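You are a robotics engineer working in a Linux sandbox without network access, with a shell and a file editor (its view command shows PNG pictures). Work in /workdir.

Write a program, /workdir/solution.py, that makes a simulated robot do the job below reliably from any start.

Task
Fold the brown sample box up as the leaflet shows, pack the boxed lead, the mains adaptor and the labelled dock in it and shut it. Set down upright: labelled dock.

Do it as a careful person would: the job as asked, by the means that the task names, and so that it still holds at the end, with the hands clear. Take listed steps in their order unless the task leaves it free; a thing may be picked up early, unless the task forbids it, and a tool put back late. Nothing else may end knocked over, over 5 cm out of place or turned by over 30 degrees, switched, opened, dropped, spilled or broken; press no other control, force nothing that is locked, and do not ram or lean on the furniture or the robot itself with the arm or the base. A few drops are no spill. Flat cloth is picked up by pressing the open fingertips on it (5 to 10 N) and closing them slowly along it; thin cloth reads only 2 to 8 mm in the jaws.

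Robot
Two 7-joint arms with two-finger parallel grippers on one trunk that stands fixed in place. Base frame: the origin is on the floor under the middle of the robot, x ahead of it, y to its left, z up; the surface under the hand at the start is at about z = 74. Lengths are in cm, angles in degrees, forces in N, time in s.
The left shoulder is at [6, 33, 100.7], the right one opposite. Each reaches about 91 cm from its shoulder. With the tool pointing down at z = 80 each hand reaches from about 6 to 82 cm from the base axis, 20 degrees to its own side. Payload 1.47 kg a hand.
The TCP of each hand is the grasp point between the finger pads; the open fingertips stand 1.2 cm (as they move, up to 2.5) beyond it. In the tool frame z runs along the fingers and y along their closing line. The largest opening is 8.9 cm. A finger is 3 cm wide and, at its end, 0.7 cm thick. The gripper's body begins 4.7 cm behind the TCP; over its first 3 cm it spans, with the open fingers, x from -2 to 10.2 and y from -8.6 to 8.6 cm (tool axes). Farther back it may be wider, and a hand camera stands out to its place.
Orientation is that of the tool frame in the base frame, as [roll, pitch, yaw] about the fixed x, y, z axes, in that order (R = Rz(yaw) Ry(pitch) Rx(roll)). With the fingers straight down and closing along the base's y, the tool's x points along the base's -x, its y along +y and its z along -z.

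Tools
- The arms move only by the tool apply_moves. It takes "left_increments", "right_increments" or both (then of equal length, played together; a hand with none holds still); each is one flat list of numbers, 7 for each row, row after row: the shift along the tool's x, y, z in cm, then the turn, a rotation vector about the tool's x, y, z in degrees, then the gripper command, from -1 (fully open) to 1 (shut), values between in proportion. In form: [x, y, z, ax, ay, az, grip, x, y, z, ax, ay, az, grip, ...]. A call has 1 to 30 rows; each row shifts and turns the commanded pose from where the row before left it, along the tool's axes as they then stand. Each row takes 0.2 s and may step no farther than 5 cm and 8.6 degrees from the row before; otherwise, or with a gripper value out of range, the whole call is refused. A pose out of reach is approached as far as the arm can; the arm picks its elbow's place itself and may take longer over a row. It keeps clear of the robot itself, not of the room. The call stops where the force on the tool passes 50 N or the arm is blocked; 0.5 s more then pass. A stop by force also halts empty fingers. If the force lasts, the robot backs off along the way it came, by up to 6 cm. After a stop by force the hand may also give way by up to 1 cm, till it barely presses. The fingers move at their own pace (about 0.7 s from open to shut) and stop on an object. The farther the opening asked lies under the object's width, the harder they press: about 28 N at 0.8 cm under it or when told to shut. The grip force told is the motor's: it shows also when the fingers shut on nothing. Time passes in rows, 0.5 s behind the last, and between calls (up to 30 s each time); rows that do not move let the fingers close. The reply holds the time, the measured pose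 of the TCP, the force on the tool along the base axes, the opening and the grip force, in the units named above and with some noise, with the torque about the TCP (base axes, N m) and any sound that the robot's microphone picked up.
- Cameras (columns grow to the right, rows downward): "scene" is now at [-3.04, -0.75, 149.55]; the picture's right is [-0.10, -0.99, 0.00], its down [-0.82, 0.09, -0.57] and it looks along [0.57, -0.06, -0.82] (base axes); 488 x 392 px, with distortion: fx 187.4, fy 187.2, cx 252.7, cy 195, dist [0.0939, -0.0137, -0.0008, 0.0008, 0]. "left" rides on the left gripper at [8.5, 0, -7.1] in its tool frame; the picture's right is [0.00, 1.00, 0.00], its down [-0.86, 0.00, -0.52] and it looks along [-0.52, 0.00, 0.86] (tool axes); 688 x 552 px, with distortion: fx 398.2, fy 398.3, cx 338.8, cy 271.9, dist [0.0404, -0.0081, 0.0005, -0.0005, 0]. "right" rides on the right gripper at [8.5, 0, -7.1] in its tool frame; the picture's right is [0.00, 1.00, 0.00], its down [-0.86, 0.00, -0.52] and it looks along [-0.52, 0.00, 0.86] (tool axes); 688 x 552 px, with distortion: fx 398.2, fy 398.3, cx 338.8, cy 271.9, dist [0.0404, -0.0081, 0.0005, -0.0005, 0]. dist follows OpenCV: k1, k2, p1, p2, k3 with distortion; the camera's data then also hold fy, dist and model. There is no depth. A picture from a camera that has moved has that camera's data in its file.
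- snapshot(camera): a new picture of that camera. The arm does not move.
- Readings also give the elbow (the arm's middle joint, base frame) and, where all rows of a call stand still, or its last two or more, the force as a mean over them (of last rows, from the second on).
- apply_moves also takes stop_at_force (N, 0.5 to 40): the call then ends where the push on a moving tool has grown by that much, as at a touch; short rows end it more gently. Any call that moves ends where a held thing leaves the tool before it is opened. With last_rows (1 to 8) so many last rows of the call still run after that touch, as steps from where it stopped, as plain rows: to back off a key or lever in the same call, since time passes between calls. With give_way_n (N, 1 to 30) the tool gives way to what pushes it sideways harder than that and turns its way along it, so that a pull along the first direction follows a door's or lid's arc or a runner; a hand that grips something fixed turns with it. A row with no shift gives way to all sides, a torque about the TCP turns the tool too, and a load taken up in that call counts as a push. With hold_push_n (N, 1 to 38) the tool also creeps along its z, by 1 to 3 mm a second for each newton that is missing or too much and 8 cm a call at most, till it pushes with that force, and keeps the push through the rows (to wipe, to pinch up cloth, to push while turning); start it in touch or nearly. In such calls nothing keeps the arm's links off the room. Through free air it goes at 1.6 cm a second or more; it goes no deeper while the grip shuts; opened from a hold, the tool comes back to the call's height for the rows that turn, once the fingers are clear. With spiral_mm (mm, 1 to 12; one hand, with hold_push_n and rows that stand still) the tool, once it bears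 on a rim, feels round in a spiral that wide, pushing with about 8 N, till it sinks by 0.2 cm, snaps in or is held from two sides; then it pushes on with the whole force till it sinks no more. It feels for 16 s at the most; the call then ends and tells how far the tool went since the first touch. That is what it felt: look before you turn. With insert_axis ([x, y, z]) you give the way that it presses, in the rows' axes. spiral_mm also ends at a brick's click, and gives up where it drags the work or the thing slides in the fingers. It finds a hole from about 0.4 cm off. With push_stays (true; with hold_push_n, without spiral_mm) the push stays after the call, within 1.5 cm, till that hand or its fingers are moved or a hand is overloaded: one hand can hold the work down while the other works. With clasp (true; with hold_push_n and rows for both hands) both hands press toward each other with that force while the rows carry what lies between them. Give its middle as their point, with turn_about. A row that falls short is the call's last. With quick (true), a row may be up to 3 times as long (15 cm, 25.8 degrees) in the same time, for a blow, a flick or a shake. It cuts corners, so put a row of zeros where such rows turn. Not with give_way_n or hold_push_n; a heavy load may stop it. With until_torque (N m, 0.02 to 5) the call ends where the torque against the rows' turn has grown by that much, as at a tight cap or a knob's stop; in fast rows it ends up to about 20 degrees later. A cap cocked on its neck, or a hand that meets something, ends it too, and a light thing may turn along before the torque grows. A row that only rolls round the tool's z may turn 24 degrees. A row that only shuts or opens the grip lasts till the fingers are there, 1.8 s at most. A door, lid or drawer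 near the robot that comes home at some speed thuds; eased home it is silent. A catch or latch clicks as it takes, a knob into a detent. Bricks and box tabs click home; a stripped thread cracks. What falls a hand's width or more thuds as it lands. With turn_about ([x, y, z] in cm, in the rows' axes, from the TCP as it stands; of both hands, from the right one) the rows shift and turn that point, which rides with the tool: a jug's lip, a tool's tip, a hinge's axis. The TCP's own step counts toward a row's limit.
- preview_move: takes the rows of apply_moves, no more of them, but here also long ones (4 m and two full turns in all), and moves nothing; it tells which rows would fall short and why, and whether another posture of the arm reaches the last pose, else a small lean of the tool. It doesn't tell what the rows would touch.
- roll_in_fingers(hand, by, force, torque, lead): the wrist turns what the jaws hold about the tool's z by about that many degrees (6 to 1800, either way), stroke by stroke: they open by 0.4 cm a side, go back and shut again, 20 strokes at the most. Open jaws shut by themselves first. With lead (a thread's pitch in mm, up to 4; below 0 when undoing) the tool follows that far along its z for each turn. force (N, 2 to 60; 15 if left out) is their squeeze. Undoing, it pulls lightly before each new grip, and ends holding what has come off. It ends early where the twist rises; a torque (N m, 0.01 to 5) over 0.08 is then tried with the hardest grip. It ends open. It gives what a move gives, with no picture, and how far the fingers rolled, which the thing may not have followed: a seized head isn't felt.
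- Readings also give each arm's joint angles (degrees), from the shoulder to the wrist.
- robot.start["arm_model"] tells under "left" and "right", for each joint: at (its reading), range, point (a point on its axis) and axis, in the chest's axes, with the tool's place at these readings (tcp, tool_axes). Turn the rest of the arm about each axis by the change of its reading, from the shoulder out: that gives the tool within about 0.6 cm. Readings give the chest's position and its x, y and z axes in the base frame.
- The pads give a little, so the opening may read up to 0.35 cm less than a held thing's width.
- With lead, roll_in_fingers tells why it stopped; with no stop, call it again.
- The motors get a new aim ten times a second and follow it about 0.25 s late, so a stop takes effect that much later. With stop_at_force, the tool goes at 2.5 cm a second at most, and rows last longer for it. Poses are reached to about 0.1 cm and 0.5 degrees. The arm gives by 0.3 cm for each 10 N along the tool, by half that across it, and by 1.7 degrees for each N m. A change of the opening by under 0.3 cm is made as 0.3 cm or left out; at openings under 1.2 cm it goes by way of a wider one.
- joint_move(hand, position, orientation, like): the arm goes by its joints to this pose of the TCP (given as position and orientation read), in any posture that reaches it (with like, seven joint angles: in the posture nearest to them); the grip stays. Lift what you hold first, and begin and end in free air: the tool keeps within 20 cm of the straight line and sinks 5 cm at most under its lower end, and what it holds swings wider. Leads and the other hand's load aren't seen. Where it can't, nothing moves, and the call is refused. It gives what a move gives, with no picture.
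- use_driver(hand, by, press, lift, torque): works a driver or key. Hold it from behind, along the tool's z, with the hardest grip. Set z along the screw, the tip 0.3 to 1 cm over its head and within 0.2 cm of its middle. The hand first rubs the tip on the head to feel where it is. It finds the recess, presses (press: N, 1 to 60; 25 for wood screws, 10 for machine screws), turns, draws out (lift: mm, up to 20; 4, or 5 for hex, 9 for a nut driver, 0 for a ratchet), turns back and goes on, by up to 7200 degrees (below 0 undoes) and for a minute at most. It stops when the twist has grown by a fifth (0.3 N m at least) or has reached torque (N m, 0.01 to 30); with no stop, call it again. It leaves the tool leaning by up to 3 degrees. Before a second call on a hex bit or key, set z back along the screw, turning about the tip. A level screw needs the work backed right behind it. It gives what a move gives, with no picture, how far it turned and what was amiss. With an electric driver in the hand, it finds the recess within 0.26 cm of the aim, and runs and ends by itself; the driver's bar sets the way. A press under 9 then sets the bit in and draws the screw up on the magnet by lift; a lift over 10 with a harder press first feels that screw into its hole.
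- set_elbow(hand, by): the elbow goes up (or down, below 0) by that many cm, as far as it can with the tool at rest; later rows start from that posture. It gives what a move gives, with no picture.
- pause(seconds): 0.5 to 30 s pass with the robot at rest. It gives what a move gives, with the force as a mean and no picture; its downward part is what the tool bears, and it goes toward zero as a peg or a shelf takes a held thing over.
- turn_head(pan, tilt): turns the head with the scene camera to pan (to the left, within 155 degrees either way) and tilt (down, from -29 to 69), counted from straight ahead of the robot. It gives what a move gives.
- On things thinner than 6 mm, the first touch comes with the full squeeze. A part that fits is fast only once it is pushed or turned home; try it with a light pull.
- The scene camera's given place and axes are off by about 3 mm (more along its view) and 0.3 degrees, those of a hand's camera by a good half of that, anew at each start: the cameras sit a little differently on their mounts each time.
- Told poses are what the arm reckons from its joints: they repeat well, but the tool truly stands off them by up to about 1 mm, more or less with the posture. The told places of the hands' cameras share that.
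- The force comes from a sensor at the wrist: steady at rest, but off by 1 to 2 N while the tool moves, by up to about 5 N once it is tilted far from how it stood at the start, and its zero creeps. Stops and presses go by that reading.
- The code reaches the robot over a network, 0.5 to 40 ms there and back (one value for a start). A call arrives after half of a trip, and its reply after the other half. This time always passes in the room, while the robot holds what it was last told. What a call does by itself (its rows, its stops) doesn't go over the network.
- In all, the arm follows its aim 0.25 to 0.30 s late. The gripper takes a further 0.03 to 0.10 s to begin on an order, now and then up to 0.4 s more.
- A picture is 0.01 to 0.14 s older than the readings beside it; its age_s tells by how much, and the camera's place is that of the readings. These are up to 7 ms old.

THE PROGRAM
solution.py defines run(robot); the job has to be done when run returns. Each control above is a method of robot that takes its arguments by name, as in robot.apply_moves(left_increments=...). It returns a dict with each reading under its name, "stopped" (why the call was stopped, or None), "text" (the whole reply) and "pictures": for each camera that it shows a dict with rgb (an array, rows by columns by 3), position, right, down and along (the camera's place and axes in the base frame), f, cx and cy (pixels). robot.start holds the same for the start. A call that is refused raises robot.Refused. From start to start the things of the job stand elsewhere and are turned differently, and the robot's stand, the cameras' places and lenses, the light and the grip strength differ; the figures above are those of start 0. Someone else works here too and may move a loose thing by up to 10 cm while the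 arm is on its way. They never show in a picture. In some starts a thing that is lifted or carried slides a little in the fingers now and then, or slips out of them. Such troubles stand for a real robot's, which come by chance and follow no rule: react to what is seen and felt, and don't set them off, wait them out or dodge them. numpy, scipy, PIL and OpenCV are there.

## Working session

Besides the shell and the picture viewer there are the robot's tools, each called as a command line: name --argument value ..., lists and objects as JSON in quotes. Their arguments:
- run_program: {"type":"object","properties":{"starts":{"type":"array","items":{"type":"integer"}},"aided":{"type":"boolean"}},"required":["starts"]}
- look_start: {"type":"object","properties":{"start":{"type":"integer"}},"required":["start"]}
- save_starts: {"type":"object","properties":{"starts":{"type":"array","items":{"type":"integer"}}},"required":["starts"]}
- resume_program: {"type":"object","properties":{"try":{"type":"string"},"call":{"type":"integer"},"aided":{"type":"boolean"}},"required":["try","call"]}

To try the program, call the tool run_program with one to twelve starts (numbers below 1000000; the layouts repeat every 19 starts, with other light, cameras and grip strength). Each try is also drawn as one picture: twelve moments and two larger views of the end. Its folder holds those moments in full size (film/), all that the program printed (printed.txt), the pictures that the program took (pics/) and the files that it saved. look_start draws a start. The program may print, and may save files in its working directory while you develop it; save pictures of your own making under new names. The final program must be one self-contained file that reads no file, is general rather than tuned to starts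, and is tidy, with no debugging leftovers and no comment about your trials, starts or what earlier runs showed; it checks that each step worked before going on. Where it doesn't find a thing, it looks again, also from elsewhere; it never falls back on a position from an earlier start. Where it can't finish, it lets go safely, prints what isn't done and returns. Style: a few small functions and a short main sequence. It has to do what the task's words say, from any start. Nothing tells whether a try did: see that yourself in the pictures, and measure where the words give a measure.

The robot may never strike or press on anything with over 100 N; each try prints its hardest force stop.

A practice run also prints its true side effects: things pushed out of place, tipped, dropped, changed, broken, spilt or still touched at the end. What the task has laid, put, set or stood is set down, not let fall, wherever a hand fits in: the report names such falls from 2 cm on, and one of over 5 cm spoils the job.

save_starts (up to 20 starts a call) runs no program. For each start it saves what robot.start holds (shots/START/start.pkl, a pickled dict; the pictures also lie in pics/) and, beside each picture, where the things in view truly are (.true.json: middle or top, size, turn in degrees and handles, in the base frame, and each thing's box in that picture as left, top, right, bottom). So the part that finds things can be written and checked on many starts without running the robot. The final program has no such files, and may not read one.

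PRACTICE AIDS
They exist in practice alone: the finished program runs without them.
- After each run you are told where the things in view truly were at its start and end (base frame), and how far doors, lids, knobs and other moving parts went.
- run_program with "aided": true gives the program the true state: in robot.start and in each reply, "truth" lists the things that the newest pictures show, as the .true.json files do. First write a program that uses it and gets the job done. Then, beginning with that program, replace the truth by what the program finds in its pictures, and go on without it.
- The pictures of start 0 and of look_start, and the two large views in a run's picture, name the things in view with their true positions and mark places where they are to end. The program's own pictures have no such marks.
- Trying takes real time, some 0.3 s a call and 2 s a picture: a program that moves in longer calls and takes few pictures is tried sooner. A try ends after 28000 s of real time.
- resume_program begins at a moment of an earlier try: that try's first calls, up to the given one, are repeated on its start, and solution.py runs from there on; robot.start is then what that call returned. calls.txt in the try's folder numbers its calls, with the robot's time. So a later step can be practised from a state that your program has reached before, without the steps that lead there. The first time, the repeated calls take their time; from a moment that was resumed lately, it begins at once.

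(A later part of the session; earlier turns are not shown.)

```bash
cd /workdir; ls; cat src/f_pack.py; ls runs/078_start134 runs/078_start134/film; cat runs/078_start134/printed.txt
```

```text
cases.pkl
ct.py
dev.py
devlib.py
dry.py
e1.py
ed.py
exp.py
extra_drop.py.txt
extra_probe.py.txt
extra_shirt.py.txt
final_077.py
it1.py
it10.py
it2.py
it3.py
it4.py
it5.py
it6.py
it7.py
it8.py
it9.py
k1.py
k2.py
k3.py
k4.py
k5.py
k6.py
k7.py
kin.py
kt.py
lb.py
lb.txt
lb2.py
lb_after.txt
lb_before.txt
lg.sh
lib.py
mk.py
mk.sh
mon.py
old_solution_040.py
ops.py
pics
rf.py
rl.sh
runs
shots
sl.sh
solution.py
sp.py
src
src_067
src_073
src_077
start0
sub.py
summ.py
t1.py
t2.py
t3.py
t4.py
t5.py
t6.py
t7.py
t8.py
t9.py
v.png
vt.py


# ---------------------------------------------------------------- packing

def hover(job, pose):
    """Bring the right hand to a pose with its elbow kept in, away from whatever stands beside the table."""
    tuck, camera = np.clip(1.5 * (pose[0][0] - 46), -25, 25), np.degrees(np.arctan2(pose[1][1, 0], pose[1][0, 0]))
    job.swing("right", within_reach("right", pose), (tuck, 0, -tuck, 120, 0, 55, -camera))


def sight(job, item):
    """Look for an item with the right hand's camera; if it shows, note where and how it lies."""
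    view = job.view("right")
    found, match = fit_item(view, job.state, {**item, "fallen": False})
    if item["colour"] == "black" and not (match and shows_label(view, found)):
        found, match = fit_item(view, job.state, {**item, "fallen": True})
    item.update({key: found[key] for key in ("x", "y", "yaw", "fallen") if match > 0.55})
    return match > 0.55


def width(item):
    return item["length" if item["fallen"] else "width"]


def grasp_pose(item, height):
    """Over the item; one that has fallen is taken by its ends, higher up and with the camera on the side of its top."""
    camera = np.r_[cs(item["yaw"] if item["fallen"] else (item["yaw"] + 65) % 180 - 65), 0]
    place = np.array([item["x"], item["y"], TABLE + height + reach(width(item))]) + 0.8 * item["fallen"] * (camera + Z)
    return place, down(camera), width(item) + 2.1


def locate(job, item):
    """Search the tray, the box and the table between them, and end over the item with the jaws square to it."""
    box = job.point((0, 0, 0))[:2]
    for x, y in (job.tray, box - (0, 4), (job.tray + box) / 2, job.tray + (10, 6), job.tray + (-6, 6)):
        job.park("right")
        job.grip("right", OPEN)
        hover(job, (np.array([x, y, TABLE + 28]), rot(Y, -20) @ down(X), OPEN))
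        if sight(job, item):
            for _ in range(3):
                place = np.array([item["x"], item["y"]])
                hover(job, grasp_pose(item, 17))
                if not sight(job, item):
                    break
                if np.linalg.norm(place - (item["x"], item["y"])) < 1.5:
                    return
    raise Trouble("it is not to be seen")


def pick(job, item):
    job.move("right", grasp_pose(item, 8))
    if job.move("right", grasp_pose(item, 0.65), step=0.5, stop_at_force=5) and job.aim["right"][0][2] > grasp_pose(item, 1.2)[0][2]:
        raise Trouble("the fingers came down on something")
    job.grip("right", width(item) - item["squeeze"])
    if not job.holds("right"):
        job.grip("right", 1.5)
    if not job.holds("right"):
        raise Trouble("the fingers missed it")


def set_down(job, goal):
    """Lower what the right hand holds till it stands, and let go. False where it came to rest on something."""
    early = job.move("right", moved(goal, 1.2 * Z), step=0.5, stop_at_force=4, carrying=True)
    if not early:
        job.move("right", moved(goal, -0.6 * Z), step=0.12, stop_at_force=3, carrying=True)
    job.grip("right", job.reading["right_opening"] + 1.4)
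    return not early


def carry(job, goal):
    """Take what the right hand holds over the card to its place; after trouble, take it back."""
    start = job.aim["right"]
    corners = np.vstack([solid.reshape(-1, 3) for solid in box_solids(job.state)])
    lift = (corners[corners[:, 1] < job.state["y"] + 12, 2].max() - TABLE + 1.5) * Z
    try:
        job.move("right", moved(start, lift), moved(goal, lift), step=2, turn=6, settle=1, carrying=True)
        job.confirm()
    except Trouble:
        if job.holds("right"):
            job.move("right", moved(start, lift), step=2, turn=6, carrying=True)
            set_down(job, start)
        raise
    return set_down(job, goal)


def tip_up(job):
    """Turn what the right hand holds till its top is nearly up, and let it settle on its foot."""
    lying = job.aim["right"]
    tipped = moved(lying, Z, rot(lying[1][:, 1], 70), lying[0])
    job.move("right", moved(lying, 4 * Z), moved(tipped, 3 * Z), step=1.5, turn=5, carrying=True)
    set_down(job, tipped)
    job.move("right", backed(job.aim["right"], 8), step=1.5)


def stand_up(job, item):
    """Lay the fallen dock in the tray with its top to the right, make room for the arm and tip the dock up."""
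    pick(job, item)
    job.rise("right", TABLE + 22)
    item.update(x=job.tray[0], y=job.tray[1], yaw=-90)
    hover(job, grasp_pose(item, 20))
    set_down(job, opened(grasp_pose(item, 0.6), job.aim["right"][2]))
    job.carry_to("aside")
    locate(job, item)
    if item["fallen"] and abs(item["yaw"] + 90) < 25:
        pick(job, item)
        tip_up(job)


def pack_item(job, item):
    def action(_):
        job.carry_to("pack", flat=True)
        locate(job, item)
        if item["fallen"]:
            stand_up(job, item)
            return False
        pick(job, item)
        u, beyond = item["place"]
        goal = job.pose((u, job.far * beyond, 0.6), down(job.end("left") * X), job.aim["right"][2])
        level = carry(job, goal)
        job.rise("right", goal[0][2] + 17)
        return level and sight(job, item) and not item["fallen"] and np.linalg.norm(goal[0][:2] - (item["x"], item["y"])) < 3
    job.insist(action, 9)


def pack(job):
    job.shapes = []
    job.survey()
    for item in ITEMS.values():
        pack_item(job, {**item, "x": job.tray[0], "y": job.tray[1], "yaw": 0.0, "fallen": False})


# ---------------------------------------------------------------- shutting

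def lift_lid(job):
    """Hold a sunken lid up by its near wing with the front hand."""
    hand, s = job.hand(1), -job.far
    job.look(hand, -15)
    flat = job.pose((-21, *((10.7 * s, HALF) + 2.8 * cs(job.state["wing", s]) * (s, 1))), down(X))
    job.straddle(hand, opened(job.tipped(flat, -job.state["back"]), 4))
    job.grip(hand, 0)
    job.move(hand, *[job.tipped(flat, -angle) for angle in np.linspace(job.state["back"], 22, 5)], step=1.5)


def get_under_lid(job):
    """Bring a finger of the back hand under the lid."""
    front, back, sunken = job.hand(1), job.hand(-1), job.state["back"] < 18
    if sunken:
        lift_lid(job)
    job.travel(back, job.finger(-35, 9, -47, forward=0.6))
    job.move(back, job.finger(-34, 2.7, -47, forward=0.6), job.finger(-29, 2.7, -47, forward=0.6), step=1.5)
    if sunken:
        job.park(front)


def close_lid(job):
    """The back hand turns the lid over; the front hand keeps the box from sliding and tucks the flap in."""
    front, back = job.hand(1), job.hand(-1)

    def ahead(u, z):
        return job.pose((u, 0, z), rot(Y, 30) @ down(X), 7, (-1.6, 0, 0))

    def behind(wall, lid, along, lean=55):
        point = (-8.65, HALF) + 6.3 * cs(180 - wall) + along * cs(180 - wall - lid) + HALF * cs(270 - wall - lid)
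        return job.finger(*point, -lean, forward=0.6)

    def on_lid(lid):
        """While no hand holds the box back, the finger keeps its place on the lid, or it would drag the box along."""
        return behind(91, lid, np.interp(lid, (30, 55, 80, 89), (6, 11, 11, 13.3)), np.interp(lid, (72, 89), (55, 41)))

    def on_flap(lid, flap, along):
        return ahead(*((-8.65, 6.45) + 16.31 * cs(90 - lid) + along * cs(90 - lid - flap) + HALF * cs(180 - lid - flap)))

    job.travel(front, ahead(13, 5.3))
    job.move(front, ahead(8.9, 5.3), step=1)
    job.move(back, *[behind(wall, 0, 14, 47) for wall in np.linspace(15, 55, 6)],
             *[behind(wall, 0, along) for wall, along in np.linspace((55, 14), (90, 6), 7)], step=1.2, settle=1)
    job.move(back, *map(on_lid, range(5, 56, 5)), step=0.4, settle=1)
    job.move(front, ahead(12.5, 5.5), ahead(12.5, 15.5), on_flap(60, 35, 4.3), step=2, settle=1)
    tuck = ((60, 58, 4.3), (61, 70, 4.1), (62, 82, 3.9), (63, 94, 3.7), (65, 105, 3.5), (70, 105, 3.3), (75, 105, 2.8))
    frames = [{front: on_flap(*stage), back: on_lid(stage[0] - 3)} for stage in tuck]
    job.play([*frames, {**frames[-1], back: on_lid(78)}], step=0.25, settle=2)
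    job.move(front, ahead(12, 9), ahead(12, 5.3), ahead(9, 5.3), step=1.5)
    if job.move(back, *map(on_lid, (83, 87, 89)), step=0.3, stop_at_force=14):
        raise Trouble("the lid catches on something")
    job.move(back, job.aim[back], settle=15, hold_push_n=12, insert_axis=(-job.aim[back][1][2]).tolist())
    job.rise(back)


def is_shut(job):
    job.park(job.hand(-1))
    job.look(job.hand(1), 5)
    return job.state["lid"] > 84


def shut(job):
    def action(_):
        if job.state["back"] < 45:
            job.carry_to("pack")
        if not is_shut(job):
            get_under_lid(job)
            try:
                close_lid(job)
            finally:
                job.move(job.hand(1), moved(job.aim[job.hand(1)], 6 * job.axis(X)))    # out from under the flap
            if not is_shut(job):
                return False
        seat_wall_top(job)
        return is_shut(job)
    job.postures = [{"base": 0, "back": back, "lid": lid, "flap": 87 if lid > 80 else 60} for back, lid in
                    ((90, 91), (90, 75), (88, 58), (75, 45), (60, 30), (45, 20), (33, 0), (25, 0), (18, 0), (12, 0), (5, 0))]
    job.insist(action, 4)
    job.park("left", "right")


STEPS = {"finding the blank": find_box, "folding the sides": fold_sides, "folding the ears": fold_ears,
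         "folding the front wall": fold_front, "folding the back wall": fold_back,
         "bending the flap and the wings": bend_lid, "packing": pack, "shutting the lid": shut}


def run(robot):
    job, left_to_do = Job(robot), list(STEPS)
    try:
        for name, step in STEPS.items():
            step(job)
            left_to_do.remove(name)
        print("The box is folded, packed and shut.")
    except Trouble as trouble:
        print(f"Not done: {', '.join(left_to_do)} ({trouble}).")
        with contextlib.suppress(Trouble):
            job.park("left", "right")
runs/078_start134:
calls.txt
film
film.png
pics
printed.txt
solution.py

runs/078_start134/film:
00_0s.png
01_69s.png
02_161s.png
03_351s.png
04_485s.png
05_626s.png
06_766s.png
07_861s.png
08_899s.png
09_1016s.png
10_1136s.png
11_1217s.png
Not yet: stopped in row 3 (left hand): the force on the tool passed its limit at 50 N (the readings are from after the stop); the commanded pose is now the measured one
Not yet: the lid catches on something
Not yet: the lid catches on something
Not yet: stopped in row 27 (right hand): the force on the tool passed its limit at 52 N (the readings are from after the stop); the commanded pose is now the measured one
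Not yet: stopped in row 27 (right hand): the force on the tool passed its limit at 51 N (the readings are from after the stop); the commanded pose is now the measured one
Not done: shutting the lid (stopped in row 27 (right hand): the force on the tool passed its limit at 51 N (the readings are from after the stop); the commanded pose is now the measured one).
```

```bash
cd /workdir; cat src/c_arms.py src/d_job.py
```

```text
# ---------------------------------------------------------------- arms

OPEN = 8.89
CLEAR = TABLE + 18              # height of the TCP at which a hand may travel
SHOULDER = {"left": (6, 33, 100.7), "right": (6, -33, 100.7)}
PARK = {"left": ((40, 58, 102), (-36, 0, 0, 90, 0, 85, -36)), "right": ((54, -31, 102), (2, 3, 0, 105, 0, 70, 2))}


def reach(opening):
    """How far the fingertips stand beyond the TCP."""
    return np.sqrt(5.5 ** 2 - (3.5465 - (OPEN - opening) / 2) ** 2) - 2.99


def moved(pose, shift=0, turn=np.eye(3), pivot=0):
    """A pose (position, axes, opening) turned about a pivot and shifted."""
    return pivot + shift + turn @ (pose[0] - pivot), turn @ pose[1], pose[2]


def opened(pose, opening):
    return pose[0], pose[1], opening


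def backed(pose, distance):
    return moved(pose, -distance * pose[1][:, 2])


def within_reach(hand, pose):
    """The pose, drawn toward the shoulder as far as the arm's length demands."""
    x, y, z = pose[0] - 25 * pose[1][:, 2] - SHOULDER[hand]
    return moved(pose, np.array([x, y, 0]) * min(np.sqrt((70.5 ** 2 - z ** 2) / (x ** 2 + y ** 2)) - 1, 0))


def between(start, end, share):
    turn = Rotation.from_matrix(start[1].T @ end[1]).as_rotvec()
    axes = start[1] @ Rotation.from_rotvec(share * turn).as_matrix()
    return start[0] + share * (end[0] - start[0]), axes, start[2] + share * (end[2] - start[2])


def increment(start, end):
    turn = Rotation.from_matrix(start[1].T @ end[1]).as_rotvec(degrees=True)
    return np.r_[start[1].T @ (end[0] - start[0]), turn, np.clip(1 - 2 * end[2] / OPEN, -1, 1)]


class Arms:
    """Moves the hands through poses in the base frame."""

    def __init__(self, robot):
        self.robot, self.reading, self.clicked = robot, dict(robot.start), False
        self.aim = {hand: (*self.measured(hand), OPEN) for hand in PARK}

    def call(self, control, **arguments):
        try:
            reply = getattr(self.robot, control)(**arguments)
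        except self.robot.Refused as refusal:
            raise Trouble(f"{control} was refused: {refusal}") from None
        self.reading = {**{k: v for k, v in self.reading.items() if "mean" not in k}, **reply}
        self.clicked |= bool(re.search("heard:.*click", reply["text"]))
        return reply

    def measured(self, hand):
        axes = Rotation.from_euler("xyz", self.reading[hand + "_orientation"], degrees=True).as_matrix()
        return np.array(self.reading[hand + "_position"], float), axes

    def force(self, hand):
        return np.array(self.reading.get(hand + "_mean force", self.reading[hand + "_force"]), float)

    def holds(self, hand):
        return self.reading[hand + "_finger_force"] > 5 and self.reading[hand + "_opening"] > 0.15

    def sync(self, *hands):
        for hand in hands:
            self.aim[hand] = (*self.measured(hand), self.aim[hand][2])

    def correct(self, hand):
        """In free air, take over the measured place or axes where they are clearly off the aim."""
        aim, (position, axes) = self.aim[hand], self.measured(hand)
        shift, turn = np.linalg.norm(increment(aim, (position, axes, 0))[:6].reshape(2, 3), axis=1)
        self.aim[hand] = position if shift > 0.15 else aim[0], axes if turn > 0.45 else aim[1], aim[2]

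    def rows(self, frames, step, turn):
        rows, last = [], self.aim
        for frame in frames:
            sizes = [abs(increment(last[hand], pose)) for hand, pose in frame.items()]
            count = int(max(max(np.linalg.norm(s[:3]) / step, np.linalg.norm(s[3:6]) / turn) for s in sizes) - 1e-6) + 1
            rows += [{hand: between(last[hand], pose, (i + 1) / count) for hand, pose in frame.items()} for i in range(count)]
            last = frame
        return rows

    def play(self, frames, step=3.0, turn=8.0, settle=0, carrying=False, **options):
        """Go through frames ({hand: pose}). True where the touch asked for in the options ended the move."""
        rows = self.rows(frames + frames[-1:] * settle, step, turn)
        while rows:
            hands, poses = list(rows[0]), [self.aim] + rows[:30]
            increments = {hand + "_increments": np.ravel([increment(a[hand], b[hand]) for a, b in zip(poses, poses[1:])]).tolist()
                          for hand in hands}
            reply = self.call("apply_moves", **increments, **options)
            stopped, short = reply["stopped"] or "", re.search(".*out of reach.*", reply["text"])
            row = re.search(r"row (\d+)", stopped)
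            done = min(int(row[1]) if row else 30, len(rows), 30)
            self.aim.update(rows[done - 1])
            rows = rows[done:]
            if stopped or short or "hold_push_n" in options:
                self.sync(*hands)
            if "as much as was asked" in stopped:
                return True
            if short or stopped and (carrying or "left the tool" not in stopped):
                raise Trouble(stopped or short[0])
            if stopped:
                rows = self.rows(rows or [poses[-1]], step, turn)
        return False

    def move(self, hand, *poses, **options):
        return self.play([{hand: pose} for pose in poses], **options)

    def grip(self, hand, opening):
        self.move(hand, opened(self.aim[hand], opening), settle=3)

    def rise(self, hand, height=CLEAR):
        pose, lift = self.aim[hand], height - self.aim[hand][0][2]
        if lift > 2:
            self.move(hand, moved(pose, lift / 2 * Z), within_reach(hand, moved(pose, lift * Z)), settle=1)
            self.correct(hand)

    def travel(self, hand, goal):
        """Up, across and down; a wide turn goes by way of the camera pointing ahead."""
        self.rise(hand)
        start = self.aim[hand]
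        over = within_reach(hand, moved(goal, max(start[0][2] - goal[0][2], CLEAR - goal[0][2], 0) * Z))
        via = [((start[0] + over[0]) / 2, down(X), goal[2])] if start[1][:, 0] @ goal[1][:, 0] < -0.3 else []
        self.move(hand, *via, over, goal, step=4, settle=1)
        self.correct(hand)

    def swing(self, hand, pose, posture):
        """Go by the joints, in the posture nearest to the given one."""
        angles = Rotation.from_matrix(pose[1]).as_euler("xyz", degrees=True)
        self.call("joint_move", hand=hand, position=pose[0].tolist(), orientation=angles.tolist(), like=list(map(float, posture)))
        self.aim[hand] = (*pose[:2], self.aim[hand][2])
        self.correct(hand)

    def straddle(self, hand, pose, approach=6.5):
        """Slide the open fingers over an edge of the card."""
        self.travel(hand, backed(pose, approach))
        if self.move(hand, pose, step=0.5, stop_at_force=8):
            raise Trouble("the fingers came down on the card")

    def press(self, hand, pose, force):
        """Set the fingertips down on what lies just under `pose` and leave them pushing straight down."""
        self.travel(hand, moved(pose, 7 * Z))
        self.move(hand, pose, step=0.5, stop_at_force=10)
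        if self.measured(hand)[0][2] > pose[0][2] + 1.5:
            raise Trouble("something is in the fingers' way")
        self.move(hand, self.aim[hand], settle=7 + 8 * (force > 30), hold_push_n=force, push_stays=True, insert_axis=(-self.aim[hand][1][2]).tolist())

    def park(self, *hands):
        for hand in hands:
            if self.holds(hand):
                self.grip(hand, min(self.reading[hand + "_opening"] + 2, OPEN))
            self.rise(hand)
        for hand in hands:
            position, posture = PARK[hand]
            if np.linalg.norm(self.aim[hand][0] - position) > 2:
                self.rise(hand, position[2] - 4)
                self.swing(hand, (np.array(position, float), down(X)), posture)


# ---------------------------------------------------------------- the robot at the box

class Job(Arms):
    """The arms together with what is known of the box and the table."""

    def __init__(self, robot):
        super().__init__(robot)
        self.state, self.shapes, self.postures = new_state(), [], []
        self.edge = self.tray = self.tray_end = None

    @property
    def far(self):
        """The sign of v on the side of the box away from the robot."""
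        return -np.sign(self.state["yaw"])

    def hand(self, end):
        """The hand at the front (1) or back (-1) end of the box."""
        return "left" if end * self.state["yaw"] > 0 else "right"

    def end(self, hand):
        return 1 if hand == self.hand(1) else -1

    def point(self, point):
        origin, box = placed(self.state)
        return origin + box @ point

    def axis(self, direction):
        return placed(self.state)[1] @ direction

    def pose(self, point, axes, opening=0.0, spot=(0, 0, 0)):
        """The pose that puts `spot` (tool axes, from the middle of the fingertips) at `point` (box axes)."""
        axes = self.axis(axes)
        return self.point(point) - axes @ (spot + reach(opening) * Z), axes, opening

    def finger(self, u, z, lean=0, opening=0.0, forward=0.0):
        """On the centre line, the jaws closing along u, the wrist leaning toward the front."""
        return self.pose((u, 0, z), rot(Y, lean) @ down(self.far * Y), opening, (0, self.far * forward, 0))

    def view(self, camera):
        view = View(camera, self.call("snapshot", camera=camera)["pictures"][camera])
        view.mask["card"][:, :int(((self.edge or 9) - MAP_CORNER[0]) / MAP_STEP)] = 0
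        return view

    def above(self, hand, u, camera=None):
        camera = self.end(hand) * X if camera is None else camera
        self.travel(hand, within_reach(hand, self.pose((u, 0, 24), down(camera))))
        return self.view(hand)

    def fits(self, *views, free=()):
        """Fit the box to the views, trying the shapes that it may have now; a bad fit changes nothing."""
        state = dict(self.state)
        good = fit_box(views, state, [self.postures, self.shapes], free)
        self.state.update(state if good else {})
        return good

    def check(self, *views, free=()):
        if not self.fits(*views, free=free):
            raise Trouble("the box is not where it was")

    def confirm(self):
        """Make sure from the head's camera that nothing has moved the box."""
        state = dict(self.state)
        if not fit_box([self.view("scene")], state, []) or np.linalg.norm(placed(state)[0] - placed(self.state)[0]) > 1.3:
            raise Trouble("the box is not where it was")

    def look(self, hand, u, camera=None):
        """Measure the box from a hand above it and from the head."""
        self.check(self.above(hand, u, camera), self.view("scene"))

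    def survey(self):
        """With the hands out of the way, search the whole table for the box and the tray."""
        self.park("left", "right")
        for pan, tilt in ((8, 55), (25, 50), (-10, 60)):
            self.call("turn_head", pan=pan, tilt=tilt)
            view = self.view("scene")
            self.state = search_box(view, self.state, self.postures, range(0, 360, 5) if self.edge is None else range(-40, 41, 5))
            marks = table_marks(view)
            if marks and self.fits(view):
                self.edge, self.tray, self.tray_end = marks
                return
        raise Trouble("the box or the tray is not to be seen")

    def insist(self, action, tries=3):
        """Repeat an action till it tells that its result shows; after trouble, find the box anew."""
        for attempt in range(tries):
            try:
                if action(attempt):
                    return
                trouble = Trouble("it does not stay as it should")
            except Trouble as error:
                trouble = error
                self.survey()
                self.play([{hand: opened(self.aim[hand], OPEN) for hand in PARK}], settle=3)
            print("Not yet:", trouble)
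        raise trouble

    def station(self, name):
        """Where the middle of the base is to lie, so that the hands reach and the card stays off the tray."""
        lid_to_tray = self.state["yaw"] > 0
        near = max(48, self.edge + 21.5)
        y = max(25, self.tray_end + 40) if lid_to_tray else max(21, self.tray_end + 26)
        lid_x, pack_x = max(43.5 if lid_to_tray else 47, self.edge + 19.5), max(43, self.edge + 7)
        lid_y, pack_y = (y + 3.5, max(64 - pack_x, self.tray_end + 34)) if lid_to_tray else (self.tray_end + 18,) * 2
        return np.array({"near": (near, y), "work": (min(near, 53, self.edge + 24), y), "lid": (lid_x, lid_y), "pack": (pack_x, pack_y),
                         "aside": (pack_x, self.tray[1] + (66 if lid_to_tray else 42))}[name])

    def astray(self, station, slack=1):
        """The shift and the turn that would bring the box to a station; None if it is there."""
        shift = np.r_[self.station(station) - (self.state["x"], self.state["y"]), 0]
        turn = 90 * np.sign(self.state["yaw"]) - self.state["yaw"]
        return (shift, turn) if max(abs(shift[0]) / 1.4, abs(shift[1]) / 2, abs(turn) / 4) > slack else None

    def drag(self, hands, shift, turn, **options):
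        middle = self.point((0, 0, 0))
        frames = [{hand: moved(self.aim[hand], share * shift, rot(Z, share * turn), middle) for hand in hands}
                  for share in np.linspace(0, 1, 7)[1:]]
        self.play(frames, step=0.7, turn=2, settle=1, **options)
        self.state.update(x=middle[0] + shift[0], y=middle[1] + shift[1], yaw=self.state["yaw"] + turn)

    def touch(self, end):
        """Press on one end of the card, as far out as the hand reaches and the table bears it."""
        def overreach(u):
            place = self.point((u, 0, 0))[:2]
            return max(self.edge + 4 - place[0], 0) + max(np.linalg.norm(place - SHOULDER[self.hand(end)][:2]) - 64, 0)
        places = (-34, -29, -24, -19) if end < 0 else (19, 12, 5, -2) if self.state["front"] < 5 else (-2,)
        self.pin(self.hand(end), self.finger(min(places, key=overreach), 0.8, 15 * end), 12)

    def slide_to(self, station, slack=1):
        """Draw the card over the table, a fingertip on each of its ends."""
        for _ in range(4):
            if not (way := self.astray(station, slack)):
                return
            self.touch(1)
            self.touch(-1)
            self.confirm()
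            self.drag(PARK, *way, hold_push_n=12)
            self.survey()
        raise Trouble("the card does not slide to its place")

    def tipped(self, pose, angle):
        """A pose turned about the crease of the back wall, as the base rises."""
        return moved(pose, turn=rot(self.axis(Y), -angle), pivot=self.point((-8.65, 0, HALF)))

    def take_front_wall(self):
        """Pinch the double front wall with the left hand and set the base flat."""
        self.park("right")
        self.look("left", 5 * self.end("left"))
        grip, tilt = self.finger(8.3, 2.5, opening=3.5), self.state["base"]
        self.straddle("left", self.tipped(grip, tilt))
        self.grip("left", 0.3)
        if not 0.5 < self.reading["left_opening"] < 1.6:
            raise Trouble("the front wall is not in the fingers")
        self.move("left", *[self.tipped(opened(grip, 0.3), angle) for angle in np.linspace(tilt, 0, 5)], step=1.5)
        self.state["base"] = 0

    def carry_to(self, station, flat=False):
        """Move the standing box by its front wall."""
        for _ in range(3):
            if not self.astray(station) and not (flat and self.state["base"] > 2):
                return
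            self.take_front_wall()
            if way := self.astray(station):
                self.drag(["left"], *way)
            self.grip("left", 3)
            self.survey()
        raise Trouble("the box does not come to its place")

    def pin(self, hand, pose, force):
        """Press with one hand, the other making room first."""
        other = self.hand(-self.end(hand))
        if self.end(other) * self.axis(X) @ (self.aim[other][0] - pose[0]) < 18:
            self.park(other)
        self.press(hand, pose, force)

    def hold(self, hand, u, force, v=0):
        """Pin the card to the table, leaning away from the other hand."""
        end = self.end(hand)
        self.pin(hand, self.pose((u, v, 0.7), rot(Y, 30 * end) @ down(end * X), spot=(1.6, 0, 0)), force)


class Panel:
    """A panel that lies on the table, worked by the back of the shut fingers."""

    def __init__(self, job, hand, crease, outward, length):
        self.job, self.hand, self.crease, self.outward, self.length = job, hand, np.array([*crease, 0]), outward, length
        self.axes = down(job.end(hand) * X if outward[1] else job.far * Y)
        self.back = -0.6 * np.sign(self.axes[:, 1] @ outward) * Y

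    def at(self, r, z):
        return self.job.pose(self.crease + r * self.outward + z * Z, self.axes, spot=self.back)

    def arc(self, angle):
        """The pose that holds the panel at this angle: by its edge while it is low, later by its face."""
        if angle < 90:
            r, z = self.length * cs(angle)
            return self.at(r + HALF + 0.3, max(0.5, z - 2.4))
        return self.at(*((0, HALF) + min(5, self.length - 0.6) * cs(angle) + HALF * cs(angle - 90)))

    def corner(self, side):
        position, axes, _ = self.job.aim[self.hand]
        return position + axes @ (self.back + 1.6 * side * X + reach(0) * Z)

    def prise(self, push=10):
        """Push on the edge, rock the finger so that a corner gets under it, and lift till the crease gives."""
        job, hand = self.job, self.hand
        outward, along = job.axis(self.outward), job.axis(self.axes[:, 0])
        swivel = np.cross(along, outward)
        corner = job.point(self.crease + (self.length + 0.9) * self.outward) - 1.6 * along
        start = moved(self.at(self.length + 0.9, 0.5), turn=rot(swivel, 5), pivot=corner)
        job.travel(hand, moved(start, 7 * Z))
        if job.move(hand, start, step=0.5, stop_at_force=8):
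            raise Trouble("something is in the fingers' way")
        job.move(hand, start, settle=1)
        zero = job.force(hand)
        on_table = {"hold_push_n": float(np.clip(4 + zero[2], 1, 8))}
        job.move(hand, moved(start, -0.4 * Z), step=0.15, settle=1)
        job.move(hand, job.aim[hand], settle=3, **on_table)
        for stroke in range(8):
            felt = job.force(hand) - zero
            lack = push - (felt @ outward - 0.4 * felt[2])
            if lack < 1.5:
                break
            job.move(hand, moved(job.aim[hand], -(min(0.6, 0.06 * lack) if stroke else 0.9) * outward), step=0.1, settle=1, **on_table)
        job.move(hand, moved(job.aim[hand], 0.1 * Z, rot(np.cross(Z, along), 10), self.corner(1)), turn=2.5)
        job.move(hand, moved(job.aim[hand], 0.1 * Z + 0.25 * outward, rot(swivel, -10), self.corner(-1)), turn=2.5)
        first = np.degrees(0.6 / self.length)
        shifts = [self.length * (cs(angle) - cs(first)) @ np.array([outward, Z]) for angle in np.linspace(first, 53, 16)[1:]]
        job.move(hand, *[moved(job.aim[hand], shift) for shift in shifts], step=0.6)
        job.move(hand, moved(job.aim[hand], 4 * outward), step=1, settle=1)
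        job.correct(hand)

    def sweep(self, top):
        """Get behind the lifted edge and push the panel up to `top`."""
        job, hand = self.job, self.hand
        job.travel(hand, self.at(self.length + 1, 1.2))
        job.move(hand, *map(self.arc, np.arange(25, top, 5)), self.arc(top), step=1, settle=2)

    def fold(self, top):
        """Bend the panel past where it is to rest, let the crease take, and draw the finger off."""
        self.sweep(top)
        self.job.call("pause", seconds=5)
        self.job.move(self.hand, *map(self.arc, np.linspace(top, 90, 4)), self.at(2, 6), self.at(2, 11), step=2)
```

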